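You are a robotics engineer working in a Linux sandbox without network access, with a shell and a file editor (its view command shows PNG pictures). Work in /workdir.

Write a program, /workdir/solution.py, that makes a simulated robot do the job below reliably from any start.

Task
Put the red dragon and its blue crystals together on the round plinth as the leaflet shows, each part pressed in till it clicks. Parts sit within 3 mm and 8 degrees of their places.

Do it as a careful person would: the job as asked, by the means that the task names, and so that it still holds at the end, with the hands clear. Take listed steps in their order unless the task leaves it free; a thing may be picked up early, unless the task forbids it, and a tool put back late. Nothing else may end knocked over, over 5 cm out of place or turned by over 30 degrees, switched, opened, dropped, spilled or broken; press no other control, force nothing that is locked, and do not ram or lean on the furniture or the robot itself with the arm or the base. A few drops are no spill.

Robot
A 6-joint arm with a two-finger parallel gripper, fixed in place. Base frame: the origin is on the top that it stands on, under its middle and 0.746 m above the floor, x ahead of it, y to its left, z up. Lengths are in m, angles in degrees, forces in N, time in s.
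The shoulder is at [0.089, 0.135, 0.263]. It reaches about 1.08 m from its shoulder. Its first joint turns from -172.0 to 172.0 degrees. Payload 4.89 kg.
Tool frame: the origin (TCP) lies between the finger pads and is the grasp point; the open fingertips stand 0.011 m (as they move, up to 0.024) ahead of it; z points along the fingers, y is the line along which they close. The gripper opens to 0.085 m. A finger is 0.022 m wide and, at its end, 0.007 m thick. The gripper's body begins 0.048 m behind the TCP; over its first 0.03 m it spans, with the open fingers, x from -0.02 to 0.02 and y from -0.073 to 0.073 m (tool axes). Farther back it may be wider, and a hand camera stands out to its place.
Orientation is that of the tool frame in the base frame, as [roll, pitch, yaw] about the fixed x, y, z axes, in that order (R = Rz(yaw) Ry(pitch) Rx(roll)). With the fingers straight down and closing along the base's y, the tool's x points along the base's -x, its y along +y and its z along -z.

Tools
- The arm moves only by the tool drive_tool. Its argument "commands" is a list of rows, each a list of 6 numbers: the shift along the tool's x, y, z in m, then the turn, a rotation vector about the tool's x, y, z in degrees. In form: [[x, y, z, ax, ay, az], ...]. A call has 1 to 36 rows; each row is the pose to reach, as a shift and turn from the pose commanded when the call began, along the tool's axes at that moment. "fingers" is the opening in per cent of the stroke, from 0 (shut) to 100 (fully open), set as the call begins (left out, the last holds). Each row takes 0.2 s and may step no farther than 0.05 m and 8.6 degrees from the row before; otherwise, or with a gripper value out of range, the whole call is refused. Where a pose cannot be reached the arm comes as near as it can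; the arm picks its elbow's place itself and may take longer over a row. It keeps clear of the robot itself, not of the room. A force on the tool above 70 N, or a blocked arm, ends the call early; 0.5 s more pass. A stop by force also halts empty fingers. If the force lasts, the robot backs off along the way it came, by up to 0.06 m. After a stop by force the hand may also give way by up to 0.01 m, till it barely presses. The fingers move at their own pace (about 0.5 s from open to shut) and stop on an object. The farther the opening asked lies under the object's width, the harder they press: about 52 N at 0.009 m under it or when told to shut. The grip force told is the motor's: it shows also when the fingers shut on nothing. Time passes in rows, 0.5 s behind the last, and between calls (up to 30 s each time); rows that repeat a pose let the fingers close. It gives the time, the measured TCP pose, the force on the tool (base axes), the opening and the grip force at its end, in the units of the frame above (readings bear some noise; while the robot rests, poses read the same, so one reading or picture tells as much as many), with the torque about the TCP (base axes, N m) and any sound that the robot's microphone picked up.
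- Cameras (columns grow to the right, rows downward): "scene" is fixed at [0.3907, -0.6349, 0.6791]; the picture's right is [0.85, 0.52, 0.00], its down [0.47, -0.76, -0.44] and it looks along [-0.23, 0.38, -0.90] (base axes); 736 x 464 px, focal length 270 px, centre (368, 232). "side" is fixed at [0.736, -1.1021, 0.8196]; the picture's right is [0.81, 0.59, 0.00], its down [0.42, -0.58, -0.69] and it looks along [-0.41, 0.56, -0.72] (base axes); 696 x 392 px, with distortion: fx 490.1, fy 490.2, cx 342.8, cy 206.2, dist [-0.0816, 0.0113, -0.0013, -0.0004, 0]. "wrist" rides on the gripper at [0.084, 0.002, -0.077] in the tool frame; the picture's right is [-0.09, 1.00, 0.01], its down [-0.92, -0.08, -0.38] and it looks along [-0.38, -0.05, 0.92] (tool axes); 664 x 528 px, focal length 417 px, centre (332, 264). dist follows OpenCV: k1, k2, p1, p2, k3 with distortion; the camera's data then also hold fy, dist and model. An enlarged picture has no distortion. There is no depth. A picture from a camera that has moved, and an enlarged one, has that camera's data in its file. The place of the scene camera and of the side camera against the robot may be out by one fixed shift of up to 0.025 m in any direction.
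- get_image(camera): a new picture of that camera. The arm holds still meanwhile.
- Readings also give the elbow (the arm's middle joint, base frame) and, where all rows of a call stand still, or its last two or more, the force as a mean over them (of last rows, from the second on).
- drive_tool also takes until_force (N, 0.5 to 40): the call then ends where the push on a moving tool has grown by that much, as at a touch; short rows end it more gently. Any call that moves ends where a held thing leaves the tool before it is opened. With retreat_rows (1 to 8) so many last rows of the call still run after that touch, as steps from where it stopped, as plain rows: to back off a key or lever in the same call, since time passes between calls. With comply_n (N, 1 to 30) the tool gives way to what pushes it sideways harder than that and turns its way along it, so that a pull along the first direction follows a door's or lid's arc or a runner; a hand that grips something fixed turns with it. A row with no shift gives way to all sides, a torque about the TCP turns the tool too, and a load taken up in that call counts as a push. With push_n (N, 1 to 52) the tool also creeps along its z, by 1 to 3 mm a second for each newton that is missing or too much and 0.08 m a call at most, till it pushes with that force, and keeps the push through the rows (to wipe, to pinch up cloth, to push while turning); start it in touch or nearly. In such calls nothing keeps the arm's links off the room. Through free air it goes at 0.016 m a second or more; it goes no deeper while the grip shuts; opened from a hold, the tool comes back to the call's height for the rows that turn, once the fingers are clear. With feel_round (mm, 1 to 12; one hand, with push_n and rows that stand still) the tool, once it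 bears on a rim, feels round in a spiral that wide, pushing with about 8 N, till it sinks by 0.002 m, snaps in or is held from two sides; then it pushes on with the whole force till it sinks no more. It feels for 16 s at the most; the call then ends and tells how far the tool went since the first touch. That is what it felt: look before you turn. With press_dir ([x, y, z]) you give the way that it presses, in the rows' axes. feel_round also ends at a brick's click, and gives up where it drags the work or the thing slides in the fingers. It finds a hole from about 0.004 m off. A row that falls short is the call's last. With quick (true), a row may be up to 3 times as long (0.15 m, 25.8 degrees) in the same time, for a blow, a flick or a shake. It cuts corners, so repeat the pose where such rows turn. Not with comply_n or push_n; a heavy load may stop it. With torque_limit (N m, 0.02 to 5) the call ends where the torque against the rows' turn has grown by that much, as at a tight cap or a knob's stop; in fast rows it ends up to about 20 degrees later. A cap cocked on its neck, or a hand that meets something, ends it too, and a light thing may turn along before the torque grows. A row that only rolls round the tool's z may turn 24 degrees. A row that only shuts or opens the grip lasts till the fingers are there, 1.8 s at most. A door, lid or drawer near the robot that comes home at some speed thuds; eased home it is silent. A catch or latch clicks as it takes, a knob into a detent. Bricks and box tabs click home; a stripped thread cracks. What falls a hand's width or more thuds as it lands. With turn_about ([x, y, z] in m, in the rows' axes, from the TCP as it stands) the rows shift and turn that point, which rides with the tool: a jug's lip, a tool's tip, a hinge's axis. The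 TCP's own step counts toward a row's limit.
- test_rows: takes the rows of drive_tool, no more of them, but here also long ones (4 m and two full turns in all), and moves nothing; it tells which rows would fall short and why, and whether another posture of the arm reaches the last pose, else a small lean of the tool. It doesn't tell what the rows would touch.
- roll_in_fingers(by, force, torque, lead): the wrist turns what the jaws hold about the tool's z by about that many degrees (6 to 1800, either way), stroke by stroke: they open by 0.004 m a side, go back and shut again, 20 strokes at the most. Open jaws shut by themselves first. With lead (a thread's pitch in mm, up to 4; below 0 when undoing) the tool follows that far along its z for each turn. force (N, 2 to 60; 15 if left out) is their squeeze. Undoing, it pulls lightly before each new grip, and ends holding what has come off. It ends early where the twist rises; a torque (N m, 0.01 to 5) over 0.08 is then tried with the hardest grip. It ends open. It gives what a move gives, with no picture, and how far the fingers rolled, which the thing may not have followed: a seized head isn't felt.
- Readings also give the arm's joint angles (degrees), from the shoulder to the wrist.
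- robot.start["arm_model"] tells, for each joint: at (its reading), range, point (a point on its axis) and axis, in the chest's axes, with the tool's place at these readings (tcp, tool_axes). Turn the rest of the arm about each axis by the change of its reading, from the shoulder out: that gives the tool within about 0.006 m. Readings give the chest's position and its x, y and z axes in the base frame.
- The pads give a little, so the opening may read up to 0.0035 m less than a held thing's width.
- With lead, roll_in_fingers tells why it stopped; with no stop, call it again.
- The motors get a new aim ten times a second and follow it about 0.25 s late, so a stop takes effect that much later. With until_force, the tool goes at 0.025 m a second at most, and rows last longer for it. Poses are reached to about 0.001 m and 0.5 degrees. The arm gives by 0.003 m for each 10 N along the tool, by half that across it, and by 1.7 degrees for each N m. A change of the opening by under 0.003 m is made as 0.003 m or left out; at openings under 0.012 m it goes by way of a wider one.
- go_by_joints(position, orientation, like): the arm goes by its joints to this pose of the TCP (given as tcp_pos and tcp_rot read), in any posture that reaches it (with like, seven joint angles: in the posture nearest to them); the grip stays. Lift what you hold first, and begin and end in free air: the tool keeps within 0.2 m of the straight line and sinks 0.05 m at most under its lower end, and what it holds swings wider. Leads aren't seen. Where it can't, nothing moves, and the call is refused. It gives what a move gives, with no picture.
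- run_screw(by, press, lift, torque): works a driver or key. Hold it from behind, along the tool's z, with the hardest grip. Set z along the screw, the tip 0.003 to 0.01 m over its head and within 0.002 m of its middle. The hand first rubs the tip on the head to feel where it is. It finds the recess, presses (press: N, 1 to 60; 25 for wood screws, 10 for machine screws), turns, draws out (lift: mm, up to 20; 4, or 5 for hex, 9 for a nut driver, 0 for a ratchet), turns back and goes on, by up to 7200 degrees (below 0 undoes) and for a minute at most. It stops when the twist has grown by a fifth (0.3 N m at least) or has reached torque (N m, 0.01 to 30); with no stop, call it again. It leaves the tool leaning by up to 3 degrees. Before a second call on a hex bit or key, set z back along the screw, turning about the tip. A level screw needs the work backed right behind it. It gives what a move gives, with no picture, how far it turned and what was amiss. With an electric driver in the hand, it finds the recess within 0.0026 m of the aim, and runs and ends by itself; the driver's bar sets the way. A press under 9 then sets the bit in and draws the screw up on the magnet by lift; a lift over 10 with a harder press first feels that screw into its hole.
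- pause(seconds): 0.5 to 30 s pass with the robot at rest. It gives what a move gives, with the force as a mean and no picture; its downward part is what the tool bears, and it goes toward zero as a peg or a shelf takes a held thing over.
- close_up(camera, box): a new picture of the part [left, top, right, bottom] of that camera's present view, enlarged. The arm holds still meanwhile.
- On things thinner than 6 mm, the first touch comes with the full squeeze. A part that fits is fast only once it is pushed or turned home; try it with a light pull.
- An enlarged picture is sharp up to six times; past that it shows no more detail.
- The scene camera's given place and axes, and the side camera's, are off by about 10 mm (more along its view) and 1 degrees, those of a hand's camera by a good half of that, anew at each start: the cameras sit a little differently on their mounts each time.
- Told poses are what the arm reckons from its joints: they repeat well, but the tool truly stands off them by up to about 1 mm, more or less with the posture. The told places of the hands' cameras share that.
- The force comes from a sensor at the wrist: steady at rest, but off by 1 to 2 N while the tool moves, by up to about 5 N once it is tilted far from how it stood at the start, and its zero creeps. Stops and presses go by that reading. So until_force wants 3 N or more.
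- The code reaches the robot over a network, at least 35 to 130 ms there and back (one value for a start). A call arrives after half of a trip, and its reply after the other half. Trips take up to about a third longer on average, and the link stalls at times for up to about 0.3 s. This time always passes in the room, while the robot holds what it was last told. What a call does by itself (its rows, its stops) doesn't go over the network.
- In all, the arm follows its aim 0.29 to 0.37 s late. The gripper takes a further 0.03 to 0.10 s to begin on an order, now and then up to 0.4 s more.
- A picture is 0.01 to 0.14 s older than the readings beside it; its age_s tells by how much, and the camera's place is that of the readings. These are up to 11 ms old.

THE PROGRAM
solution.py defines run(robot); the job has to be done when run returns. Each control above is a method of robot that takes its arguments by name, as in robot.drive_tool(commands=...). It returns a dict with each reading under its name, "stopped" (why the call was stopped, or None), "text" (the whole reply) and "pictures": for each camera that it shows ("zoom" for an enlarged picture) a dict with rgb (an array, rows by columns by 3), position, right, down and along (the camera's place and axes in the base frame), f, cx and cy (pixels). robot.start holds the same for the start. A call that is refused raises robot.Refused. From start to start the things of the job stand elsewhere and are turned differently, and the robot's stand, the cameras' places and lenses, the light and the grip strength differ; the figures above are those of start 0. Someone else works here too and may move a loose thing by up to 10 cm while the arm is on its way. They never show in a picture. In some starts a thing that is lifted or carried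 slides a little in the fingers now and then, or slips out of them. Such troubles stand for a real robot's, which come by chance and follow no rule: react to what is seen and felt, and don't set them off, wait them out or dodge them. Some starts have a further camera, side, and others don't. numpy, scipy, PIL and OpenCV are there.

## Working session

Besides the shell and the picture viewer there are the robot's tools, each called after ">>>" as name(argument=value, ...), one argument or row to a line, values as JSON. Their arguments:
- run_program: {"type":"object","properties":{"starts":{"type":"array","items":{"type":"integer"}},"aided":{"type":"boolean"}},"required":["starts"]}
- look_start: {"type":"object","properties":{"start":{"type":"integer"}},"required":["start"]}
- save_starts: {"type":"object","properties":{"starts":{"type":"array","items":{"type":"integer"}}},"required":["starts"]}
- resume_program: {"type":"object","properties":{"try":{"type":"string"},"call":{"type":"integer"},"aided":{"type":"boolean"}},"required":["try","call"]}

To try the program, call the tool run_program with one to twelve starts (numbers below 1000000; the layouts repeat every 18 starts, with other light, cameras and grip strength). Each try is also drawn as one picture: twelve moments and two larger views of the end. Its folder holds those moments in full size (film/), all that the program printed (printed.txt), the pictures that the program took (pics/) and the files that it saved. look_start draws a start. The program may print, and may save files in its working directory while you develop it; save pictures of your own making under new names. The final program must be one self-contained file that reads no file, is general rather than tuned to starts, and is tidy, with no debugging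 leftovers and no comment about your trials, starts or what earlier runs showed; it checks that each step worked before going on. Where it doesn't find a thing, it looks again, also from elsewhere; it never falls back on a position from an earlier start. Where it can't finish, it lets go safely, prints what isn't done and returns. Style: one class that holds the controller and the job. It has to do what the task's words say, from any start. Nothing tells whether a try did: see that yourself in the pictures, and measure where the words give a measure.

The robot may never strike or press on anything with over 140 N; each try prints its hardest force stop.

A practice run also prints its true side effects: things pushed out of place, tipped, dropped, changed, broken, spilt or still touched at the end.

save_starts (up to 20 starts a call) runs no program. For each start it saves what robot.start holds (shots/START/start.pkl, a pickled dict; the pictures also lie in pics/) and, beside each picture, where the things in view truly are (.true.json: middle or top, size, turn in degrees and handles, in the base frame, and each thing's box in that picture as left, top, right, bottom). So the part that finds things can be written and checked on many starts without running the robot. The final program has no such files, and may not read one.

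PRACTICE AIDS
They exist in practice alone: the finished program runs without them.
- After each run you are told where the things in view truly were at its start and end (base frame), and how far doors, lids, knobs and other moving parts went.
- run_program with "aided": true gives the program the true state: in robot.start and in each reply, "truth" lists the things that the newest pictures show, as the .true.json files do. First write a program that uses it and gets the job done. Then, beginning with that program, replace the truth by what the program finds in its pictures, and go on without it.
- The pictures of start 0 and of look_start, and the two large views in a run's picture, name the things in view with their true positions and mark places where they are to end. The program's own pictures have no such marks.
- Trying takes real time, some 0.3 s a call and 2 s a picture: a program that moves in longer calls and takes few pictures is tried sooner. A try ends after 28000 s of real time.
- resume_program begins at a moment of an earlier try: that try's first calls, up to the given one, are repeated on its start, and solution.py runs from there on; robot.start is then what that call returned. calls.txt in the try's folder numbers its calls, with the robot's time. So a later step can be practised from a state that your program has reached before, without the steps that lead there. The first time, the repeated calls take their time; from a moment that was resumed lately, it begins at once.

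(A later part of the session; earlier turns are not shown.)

>>> run_program(
  starts=[208,226,244,262,216,217,218,219,220,221,222,223],
  aided=true,
)

```text
start 208: the program ran to its end; ended at 35 s after 30 calls; force stops 0; side effects: none; picture: runs/049_start208/film.png
truly, at the start (base frame, m): dragon plinth middle [0.292, -0.556, 0.007], turned 13.0 degrees; crystal cluster middle [0.12, -0.464, 0.004], turned -43.0 degrees; dragon body middle [0.231, -0.843, 0.019], turned -16.0 degrees; dragon tail middle [0.061, -0.751, 0.015], turned -96.0 degrees; dragon wing middle [0.121, -0.819, 0.061], turned 87.0 degrees; dragon wing middle [0.148, -0.338, 0.061], turned 87.0 degrees; dragon neck middle [0.122, -0.654, 0.003], turned 164.0 degrees; dragon head middle [0.405, -0.756, 0.003], turned 16.0 degrees
truly, at the end (base frame, m): dragon plinth middle [0.292, -0.556, 0.007], turned 13.0 degrees; crystal cluster middle [0.12, -0.464, 0.004], turned -43.0 degrees; dragon body middle [0.231, -0.843, 0.019], turned -16.0 degrees; dragon tail middle [0.061, -0.751, 0.015], turned -96.0 degrees; dragon wing middle [0.121, -0.819, 0.061], turned 87.0 degrees; dragon wing middle [0.148, -0.338, 0.061], turned 87.0 degrees; dragon neck middle [0.122, -0.654, 0.003], turned 164.0 degrees; dragon head middle [0.405, -0.756, 0.003], turned 16.0 degrees
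8

start 226: the program ran to its end; ended at 43 s after 32 calls; force stops 0; side effects: none; picture: runs/049_start226/film.png
truly, at the start (base frame, m): dragon plinth middle [0.292, -0.556, 0.007], turned 13.0 degrees; crystal cluster middle [0.12, -0.464, 0.004], turned -43.0 degrees; dragon body middle [0.231, -0.843, 0.019], turned -16.0 degrees; dragon tail middle [0.061, -0.751, 0.015], turned -96.0 degrees; dragon wing middle [0.121, -0.819, 0.061], turned 87.0 degrees; dragon wing middle [0.148, -0.338, 0.061], turned 87.0 degrees; dragon neck middle [0.122, -0.654, 0.003], turned 164.0 degrees; dragon head middle [0.405, -0.756, 0.003], turned 16.0 degrees; leaflet middle [-0.15, -0.561, 0.134], turned 89.0 degrees
truly, at the end (base frame, m): dragon plinth middle [0.292, -0.556, 0.007], turned 13.0 degrees; crystal cluster middle [0.12, -0.464, 0.004], turned -43.0 degrees; dragon body middle [0.231, -0.843, 0.019], turned -16.0 degrees; dragon tail middle [0.061, -0.751, 0.015], turned -96.0 degrees; dragon wing middle [0.121, -0.819, 0.061], turned 87.0 degrees; dragon wing middle [0.148, -0.338, 0.061], turned 87.0 degrees; dragon neck middle [0.122, -0.654, 0.003], turned 164.0 degrees; dragon head middle [0.405, -0.756, 0.003], turned 16.0 degrees
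8

start 244: the program ran to its end; ended at 35 s after 30 calls; force stops 0; side effects: none; picture: runs/049_start244/film.png
truly, at the start (base frame, m): dragon plinth middle [0.29, -0.556, 0.007], turned 13.0 degrees; crystal cluster middle [0.118, -0.464, 0.004], turned -43.0 degrees; dragon body middle [0.229, -0.843, 0.019], turned -16.0 degrees; dragon tail middle [0.059, -0.751, 0.015], turned -96.0 degrees; dragon wing middle [0.12, -0.819, 0.061], turned 87.0 degrees; dragon wing middle [0.146, -0.338, 0.061], turned 87.0 degrees; dragon neck middle [0.12, -0.654, 0.003], turned 164.0 degrees; dragon head middle [0.403, -0.755, 0.003], turned 16.0 degrees
truly, at the end (base frame, m): dragon plinth middle [0.29, -0.556, 0.007], turned 13.0 degrees; crystal cluster middle [0.118, -0.464, 0.004], turned -43.0 degrees; dragon body middle [0.229, -0.843, 0.019], turned -16.0 degrees; dragon tail middle [0.059, -0.751, 0.015], turned -96.0 degrees; dragon wing middle [0.12, -0.819, 0.061], turned 87.0 degrees; dragon wing middle [0.146, -0.338, 0.061], turned 87.0 degrees; dragon neck middle [0.12, -0.654, 0.003], turned 164.0 degrees; dragon head middle [0.403, -0.755, 0.003], turned 16.0 degrees
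8

start 262: the program ran to its end; ended at 36 s after 30 calls; force stops 0; side effects: none; picture: runs/049_start262/film.png
truly, at the start (base frame, m): dragon plinth middle [0.292, -0.556, 0.007], turned 13.0 degrees; crystal cluster middle [0.12, -0.464, 0.004], turned -43.0 degrees; dragon body middle [0.231, -0.843, 0.019], turned -16.0 degrees; dragon tail middle [0.061, -0.751, 0.015], turned -96.0 degrees; dragon wing middle [0.121, -0.819, 0.061], turned 87.0 degrees; dragon wing middle [0.148, -0.338, 0.061], turned 87.0 degrees; dragon neck middle [0.122, -0.654, 0.003], turned 164.0 degrees; dragon head middle [0.405, -0.756, 0.003], turned 16.0 degrees
truly, at the end (base frame, m): dragon plinth middle [0.292, -0.556, 0.007], turned 13.0 degrees; crystal cluster middle [0.12, -0.464, 0.004], turned -43.0 degrees; dragon body middle [0.231, -0.843, 0.019], turned -16.0 degrees; dragon tail middle [0.061, -0.751, 0.015], turned -96.0 degrees; dragon wing middle [0.121, -0.819, 0.061], turned 87.0 degrees; dragon wing middle [0.148, -0.338, 0.061], turned 87.0 degrees; dragon neck middle [0.122, -0.654, 0.003], turned 164.0 degrees; dragon head middle [0.405, -0.756, 0.003], turned 16.0 degrees
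8

start 216: the program ran to its end; ended at 40 s after 31 calls; force stops 0; side effects: none; picture: runs/049_start216/film.png
truly, at the start (base frame, m): dragon plinth middle [0.149, -0.537, 0.008], turned 158.0 degrees; crystal cluster middle [0.377, -0.507, 0.005], turned 117.0 degrees; dragon body middle [0.361, -0.82, 0.02], turned 142.0 degrees; dragon tail middle [0.431, -0.669, 0.016], turned 95.0 degrees; dragon wing middle [0.171, -0.807, 0.064], turned 90.0 degrees; dragon wing middle [0.171, -0.321, 0.064], turned 90.0 degrees; dragon neck middle [0.313, -0.276, 0.004], turned -128.0 degrees; dragon head middle [0.459, -0.502, 0.004], turned 18.0 degrees
truly, at the end (base frame, m): dragon plinth middle [0.149, -0.537, 0.008], turned 158.0 degrees; crystal cluster middle [0.377, -0.507, 0.005], turned 117.0 degrees; dragon body middle [0.361, -0.82, 0.02], turned 142.0 degrees; dragon tail middle [0.431, -0.669, 0.016], turned 95.0 degrees; dragon wing middle [0.171, -0.807, 0.064], turned 90.0 degrees; dragon wing middle [0.171, -0.321, 0.064], turned 90.0 degrees; dragon neck middle [0.313, -0.276, 0.004], turned -128.0 degrees; dragon head middle [0.459, -0.502, 0.004], turned 18.0 degrees; leaflet middle [-0.076, -0.509, 0.122], turned 89.0 degrees
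8

start 217: the program ran to its end; ended at 34 s after 30 calls; force stops 0; side effects: none; picture: runs/049_start217/film.png
truly, at the start (base frame, m): dragon plinth middle [0.529, -0.373, 0.013], turned 104.0 degrees; crystal cluster middle [0.411, -0.247, 0.01], turned -155.0 degrees; dragon body middle [0.728, -0.514, 0.024], turned 51.0 degrees; dragon tail middle [0.633, -0.599, 0.012], turned 13.0 degrees; dragon wing middle [0.509, -0.579, 0.063], turned 129.0 degrees; dragon wing middle [0.212, -0.208, 0.063], turned 129.0 degrees; dragon neck middle [0.257, -0.371, 0.009], turned 52.0 degrees; dragon head middle [0.319, -0.413, 0.009], turned 69.0 degrees; leaflet middle [0.162, -0.536, 0.128], turned 118.0 degrees
truly, at the end (base frame, m): dragon plinth middle [0.529, -0.373, 0.013], turned 104.0 degrees; crystal cluster middle [0.411, -0.247, 0.01], turned -155.0 degrees; dragon body middle [0.728, -0.514, 0.024], turned 51.0 degrees; dragon tail middle [0.633, -0.599, 0.012], turned 13.0 degrees; dragon wing middle [0.509, -0.579, 0.063], turned 129.0 degrees; dragon wing middle [0.212, -0.208, 0.063], turned 129.0 degrees; dragon neck middle [0.257, -0.371, 0.009], turned 52.0 degrees; dragon head middle [0.319, -0.413, 0.009], turned 69.0 degrees
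8

start 218: the program ran to its end; ended at 34 s after 30 calls; force stops 0; side effects: none; picture: runs/049_start218/film.png
truly, at the start (base frame, m): dragon plinth middle [0.483, -0.227, 0.012], turned 123.0 degrees; crystal cluster middle [0.224, -0.217, 0.008], turned 63.0 degrees; dragon body middle [0.825, -0.343, 0.023], turned 138.0 degrees; dragon tail middle [0.683, -0.333, 0.019], turned -10.0 degrees; dragon wing middle [0.702, -0.458, 0.064], turned 140.0 degrees; dragon wing middle [0.336, -0.15, 0.064], turned 140.0 degrees; dragon neck middle [0.613, -0.041, 0.008], turned -131.0 degrees; dragon head middle [0.695, -0.135, 0.008], turned -140.0 degrees; leaflet middle [0.383, -0.505, 0.128], turned 136.0 degrees
truly, at the end (base frame, m): dragon plinth middle [0.483, -0.227, 0.012], turned 123.0 degrees; crystal cluster middle [0.224, -0.217, 0.008], turned 63.0 degrees; dragon body middle [0.825, -0.343, 0.023], turned 138.0 degrees; dragon tail middle [0.683, -0.333, 0.019], turned -10.0 degrees; dragon wing middle [0.702, -0.458, 0.064], turned 140.0 degrees; dragon wing middle [0.336, -0.15, 0.064], turned 140.0 degrees; dragon neck middle [0.613, -0.041, 0.008], turned -131.0 degrees; dragon head middle [0.695, -0.135, 0.008], turned -140.0 degrees; leaflet middle [0.383, -0.505, 0.128], turned 136.0 degrees
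8

start 219: the program ran to its end; ended at 36 s after 30 calls; force stops 0; side effects: none; picture: runs/049_start219/film.png
truly, at the start (base frame, m): dragon plinth middle [0.553, 0.218, 0.006], turned 179.0 degrees; crystal cluster middle [0.299, 0.109, 0.002], turned 96.0 degrees; dragon body middle [0.975, 0.329, 0.017], turned -89.0 degrees; dragon tail middle [0.864, 0.075, 0.005], turned 41.0 degrees; dragon wing middle [0.801, 0.149, 0.057], turned 176.0 degrees; dragon wing middle [0.326, 0.179, 0.057], turned 176.0 degrees; dragon neck middle [0.522, 0.393, 0.002], turned 72.0 degrees; dragon head middle [0.329, 0.268, 0.002], turned -116.0 degrees; leaflet middle [0.612, -0.118, 0.13], turned 173.0 degrees
truly, at the end (base frame, m): dragon plinth middle [0.553, 0.218, 0.006], turned 179.0 degrees; crystal cluster middle [0.299, 0.109, 0.002], turned 96.0 degrees; dragon body middle [0.975, 0.329, 0.017], turned -89.0 degrees; dragon tail middle [0.864, 0.075, 0.005], turned 41.0 degrees; dragon wing middle [0.801, 0.149, 0.057], turned 176.0 degrees; dragon wing middle [0.326, 0.179, 0.057], turned 176.0 degrees; dragon neck middle [0.522, 0.393, 0.002], turned 72.0 degrees; dragon head middle [0.329, 0.268, 0.002], turned -116.0 degrees; leaflet middle [0.612, -0.118, 0.13], turned 173.0 degrees
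8

start 220: the program ran to its end; ended at 38 s after 26 calls; force stops 0; side effects: none; picture: runs/049_start220/film.png
truly, at the start (base frame, m): dragon plinth middle [0.051, -0.566, 0.01], turned -15.0 degrees; crystal cluster middle [0.001, -0.25, 0.007], turned 114.0 degrees; dragon body middle [0.28, -0.731, 0.021], turned -9.0 degrees; dragon tail middle [0.277, -0.516, 0.017], turned -99.0 degrees; dragon wing middle [0.045, -0.827, 0.062], turned 88.0 degrees; dragon wing middle [0.06, -0.349, 0.062], turned 88.0 degrees; dragon neck middle [0.185, -0.319, 0.006], turned 11.0 degrees; dragon head middle [0.228, -0.196, 0.006], turned 161.0 degrees; leaflet middle [-0.209, -0.563, 0.135], turned 90.0 degrees
truly, at the end (base frame, m): dragon plinth middle [0.051, -0.566, 0.01], turned -15.0 degrees; crystal cluster middle [0.001, -0.25, 0.007], turned 114.0 degrees; dragon body middle [0.28, -0.731, 0.021], turned -9.0 degrees; dragon tail middle [0.277, -0.516, 0.017], turned -99.0 degrees; dragon wing middle [0.045, -0.827, 0.062], turned 88.0 degrees; dragon wing middle [0.06, -0.349, 0.062], turned 88.0 degrees; dragon neck middle [0.185, -0.319, 0.006], turned 11.0 degrees; dragon head middle [0.228, -0.196, 0.006], turned 161.0 degrees; leaflet middle [-0.209, -0.563, 0.135], turned 90.0 degrees
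6

start 221: the program ran to its end; ended at 36 s after 30 calls; force stops 0; side effects: none; picture: runs/049_start221/film.png
truly, at the start (base frame, m): dragon plinth middle [0.197, -0.56, 0.009], turned 63.0 degrees; crystal cluster middle [0.285, -0.328, 0.006], turned -108.0 degrees; dragon body middle [0.259, -0.839, 0.02], turned 70.0 degrees; dragon tail middle [0.383, -0.713, 0.016], turned 8.0 degrees; dragon wing middle [0.167, -0.795, 0.06], turned 89.0 degrees; dragon wing middle [0.179, -0.319, 0.06], turned 89.0 degrees; dragon neck middle [0.432, -0.497, 0.006], turned -114.0 degrees; dragon head middle [0.438, -0.308, 0.005], turned 42.0 degrees
truly, at the end (base frame, m): dragon plinth middle [0.197, -0.56, 0.009], turned 63.0 degrees; crystal cluster middle [0.285, -0.328, 0.006], turned -108.0 degrees; dragon body middle [0.259, -0.839, 0.02], turned 70.0 degrees; dragon tail middle [0.383, -0.713, 0.016], turned 8.0 degrees; dragon wing middle [0.167, -0.795, 0.06], turned 89.0 degrees; dragon wing middle [0.179, -0.319, 0.06], turned 89.0 degrees; dragon neck middle [0.432, -0.497, 0.006], turned -114.0 degrees; dragon head middle [0.438, -0.308, 0.005], turned 42.0 degrees; leaflet middle [-0.099, -0.598, 0.139], turned 95.0 degrees
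8

start 222: the program ran to its end; ended at 35 s after 30 calls; force stops 0; side effects: none; picture: runs/049_start222/film.png
truly, at the start (base frame, m): dragon plinth middle [0.552, 0.163, 0.013], turned 155.0 degrees; crystal cluster middle [0.402, 0.325, 0.009], turned 96.0 degrees; dragon body middle [0.786, -0.041, 0.026], turned 94.0 degrees; dragon tail middle [0.804, 0.194, 0.021], turned 128.0 degrees; dragon wing middle [0.828, 0.049, 0.071], turned 177.0 degrees; dragon wing middle [0.339, 0.077, 0.071], turned 177.0 degrees; dragon neck middle [0.345, 0.27, 0.009], turned -117.0 degrees; dragon head middle [0.434, -0.003, 0.009], turned 28.0 degrees
truly, at the end (base frame, m): dragon plinth middle [0.552, 0.163, 0.013], turned 155.0 degrees; crystal cluster middle [0.402, 0.325, 0.009], turned 96.0 degrees; dragon body middle [0.786, -0.041, 0.026], turned 94.0 degrees; dragon tail middle [0.804, 0.194, 0.021], turned 128.0 degrees; dragon wing middle [0.828, 0.049, 0.071], turned 177.0 degrees; dragon wing middle [0.339, 0.077, 0.071], turned 177.0 degrees; dragon neck middle [0.345, 0.27, 0.009], turned -117.0 degrees; dragon head middle [0.434, -0.003, 0.009], turned 28.0 degrees
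8

start 223: the program ran to its end; ended at 35 s after 30 calls; force stops 0; side effects: none; picture: runs/049_start223/film.png
truly, at the start (base frame, m): dragon plinth middle [0.437, -0.423, 0.005], turned -61.0 degrees; crystal cluster middle [0.516, -0.704, 0.001], turned 57.0 degrees; dragon body middle [0.35, -0.136, 0.015], turned -176.0 degrees; dragon tail middle [0.157, -0.35, 0.001], turned -26.0 degrees; dragon wing middle [0.284, -0.207, 0.055], turned -50.0 degrees; dragon wing middle [0.587, -0.573, 0.055], turned -50.0 degrees; dragon neck middle [0.646, -0.549, 0.001], turned 68.0 degrees; dragon head middle [0.554, -0.802, 0.001], turned -132.0 degrees; leaflet middle [0.652, -0.286, 0.116], turned -60.0 degrees
truly, at the end (base frame, m): dragon plinth middle [0.437, -0.423, 0.005], turned -61.0 degrees; crystal cluster middle [0.516, -0.704, 0.001], turned 57.0 degrees; dragon body middle [0.35, -0.136, 0.015], turned -176.0 degrees; dragon tail middle [0.157, -0.35, 0.001], turned -26.0 degrees; dragon wing middle [0.284, -0.207, 0.055], turned -50.0 degrees; dragon wing middle [0.587, -0.573, 0.055], turned -50.0 degrees; dragon neck middle [0.646, -0.549, 0.001], turned 68.0 degrees; dragon head middle [0.554, -0.802, 0.001], turned -132.0 degrees; leaflet middle [0.652, -0.286, 0.116], turned -60.0 degrees
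8
```

```bash
cd /workdir; du -sh . runs 2>/dev/null; ls runs | tail -30; wc -l src/*.py; cat src/j_survey.py
```

```text
2.1G	.
044_start141
044_start142
044_start143
045_start124
046_start124
047_start200
047_start201
047_start202
047_start203
047_start205
047_start206
047_start207
047_start208
047_start209
047_start210
047_start211
048_start208
048_start210
049_start208
049_start216
049_start217
049_start218
049_start219
049_start220
049_start221
049_start222
049_start223
049_start226
049_start244
049_start262
    83 src/a_geometry.py
   130 src/b_shapes.py
   111 src/c_mesh.py
   116 src/d_edges.py
   113 src/e_search.py
    63 src/f_calibrate.py
    84 src/g_arm.py
   167 src/h_room.py
   138 src/i_grasp.py
   105 src/j_survey.py
   845 src/z_job.py
  1955 total
# ---------------------------------------------------------------- finding things in wide pictures

def view_of(picture):
    U, _, V = np.linalg.svd(np.stack([picture["right"], picture["down"], picture["along"]], 1))
    told, rgb = pose(U @ V, picture["position"]), picture["rgb"].astype(np.float32)
    return Record(rgb=rgb, told=told, pose=told, f=picture["f"], centre=np.array([picture["cx"], picture["cy"]]) - 0.5,
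                  cover=np.zeros(rgb.shape[:2], np.float32), colours=np.zeros(rgb.shape[:2], int), doubt=0.3)


def spot_plinth(view, centre, half):
    """The place that looks most like a colourless disc of the plinth's size on the warm-coloured top."""
    step = 4 * MM
    grid = level_grid(centre, half, step)
    pixels = project(view, grid)
    seen = within(view, pixels) & (sample(view.cover, pixels) == 0)
    warmth = np.where(seen, -cv2.blur(blueness(sample(view.rgb, pixels)), (3, 3)), np.nan)
    around = np.radians(np.arange(0, 360, 20))
    inner, rim, outer = (np.array([np.roll(warmth, np.round(k * radius / step).astype(int), (0, 1))
                                   for k in np.c_[np.cos(around), np.sin(around)]]) for radius in (0.05, 0.072, 0.102))
    contrast = np.nan_to_num(outer - np.maximum(rim, (inner + rim) / 2)).clip(-0.2, 0.4)
    score = cv2.blur(np.sort(contrast, 0)[2:12].mean(0), (5, 5))
    return Record(place=grid[np.unravel_index(score.argmax(), score.shape)], score=score.max())


def fit_standing(views, mesh, T, size, reaches, doubt):
    """Refine place, heading and size (doubt in mm, degrees and per cent) of a thing that stands level."""
    cameras = [inverse(view.pose) for view in views]

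    def placed(x, k):
        sized = np.diag([size * (1 + x[4] / 100)] * 3 + [1])
        return shift(np.r_[x[5 + 2 * k:][:2], 0] * MM) @ cameras[k] @ T @ level(x[:3] * MM, x[3]) @ sized

    x, share, _ = fit_edges(views, mesh, placed, np.r_[doubt, np.repeat([view.doubt for view in views], 2)], reaches)
    return Record(pose=T @ level(x[:3] * MM, x[3]), size=size * (1 + x[4] / 100), share=share)


def best_of(fits):
    return max(fits, key=lambda fit: fit.share)


def fit_plinth(views, mesh, foot, sizes, size_doubt):
    """The plinth's pose and size, from a rough place."""
    doubt = (10, 10, 0.1, 15, size_doubt)
    fit = best_of(fit_standing(views[:2], mesh, level(foot, yaw), size, (12, 8, 5, 3), doubt)
                  for yaw in range(0, 360, 24) for size in sizes)
    fit = best_of(fit_standing(views[:2], mesh, fit.pose @ turn(UP * yaw), fit.size, (5, 3, 2, 1), doubt)
                  for yaw in range(0, 360, 90))
    return best_of(fit_standing(views, mesh, shift(UP * rise * MM) @ fit.pose, fit.size, (2, 1.5, 1, 0.6, 0.6),
                                (5, 5, 1, 5, size_doubt)) for rise in (0, -2, 2))


def fit_leaflet(views, mesh, plinth):
    """The pose and size of the big pale card that leans back behind the plinth."""
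    maps = []
    for view in views:
        rgb = cv2.blur(view.rgb, (3, 3))
        pale = soft((0.2 - np.hypot(redness(rgb), blueness(rgb) + 0.08)) / 0.05) * soft((rgb[..., 1] - 85) / 20)
        ink = cv2.morphologyEx(rgb[..., 1], cv2.MORPH_BLACKHAT, np.ones((21, 21))) > 0.5 * rgb[..., 1]
        paper = cv2.morphologyEx(pale, cv2.MORPH_CLOSE, np.ones((21, 21)))
        maps.append(np.pad((pale + paper - 1 + 2 * paper * ink) * (view.cover == 0), 1))
    across, up = (grid.ravel() for grid in np.meshgrid(np.linspace(-1.25, 1.25, 26), np.linspace(-0.25, 0.95, 13)))
    half, deep, high = mesh.points.max(0)
    points = np.c_[across * half, (2 * up - 1) * deep, np.maximum(up, 0) * high]
    weights = np.where((abs(across) < 1) & (up > 0), 1, -0.5 * (up < 0.4))

    def score(x):
        turns = Rotation.from_rotvec(x[:, 2:] * UP).as_matrix()
        places = points @ turns.transpose(0, 2, 1) + (x * [1, 1, 0] + plinth)[:, None]
        return sum(sample(votes.astype(np.float32), project(view, places) + 1) @ weights
                   for view, votes in zip(views, maps))

    rng = np.random.default_rng(4)
    yaw, aside, behind = rng.uniform((-np.pi, -0.35, 0.15), (np.pi, 0.35, 0.6), (4000, 3)).T
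    x = np.c_[aside * np.cos(yaw) - behind * np.sin(yaw), aside * np.sin(yaw) + behind * np.cos(yaw), yaw]
    for stride in (1, 0.7, 0.5, 0.3, 0.2, 0.1, 0):
        x = x[np.argsort(-score(x))[:20]]
        x = np.r_[x, np.repeat(x, 20, 0) + rng.normal(size=(400, 3)) * [0.04, 0.04, 0.15] * stride]
    return best_of(fit_standing(views, mesh, level(x[0] * [1, 1, 0] + plinth, np.degrees(x[0, 2])), size,
                                (25, 15, 10, 6, 4, 3), (20, 20, 2, 5, 5)) for size in (0.95, 1.05))


def blobs(views, centre, half, blue=False):
    """Lumps of space that are red (or blue) in all the views that show them, the largest first."""
    step = 6 * MM
    space = level_grid(centre, half, step) + UP * np.arange(0.5 * step, 0.15, step)[:, None, None, None]
    shape, space = space.shape[:3], space.reshape(-1, space.shape[2], 3).astype(np.float32)
    hits, seen = np.zeros((2,) + space.shape[:2], np.float32)
    for view in views:
        rgb = cv2.blur(view.rgb, (3, 3))
        tint = blueness(rgb) if blue else redness(rgb)
        usual = cv2.morphologyEx(cv2.blur(tint, (5, 5)), cv2.MORPH_OPEN, np.ones((int(view.f / 4),) * 2))
        known = cv2.dilate(np.isin(view.colours, PAINTS).astype(np.float32), np.ones((3, 3)))
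        mask = (tint > np.maximum(usual + 0.35, 0.3 if blue else 0.6)) & (known == 0)
        local = moved(inverse(view.pose).astype(np.float32), space)
        pixels = to_pixels(view, local)
        shown = within(view, pixels) & (sample(known, pixels) == 0) & (sample(view.cover, pixels) * local[..., 2] < 1)
        hits += shown * sample(cv2.dilate(mask.astype(np.float32), np.ones((5, 5))), pixels)
        seen += shown
    labels, count = ndimage.label(((hits > 1.7) & (hits > 0.78 * seen)).reshape(shape), np.ones((3, 3, 3)))
    at = labels.ravel() > 0
    space, labels = space.reshape(-1, 3)[at], labels.ravel()[at]
    lumps = [space[labels == k + 1].astype(float) for k in range(count)]
    return [Record(centre=lump.mean(0), top=lump[:, 2].max(), size=len(lump),
                   radius=np.percentile(length(lump - lump.mean(0)), 95))
            for lump in sorted(lumps, key=len, reverse=True) if len(lump) >= 12]
```

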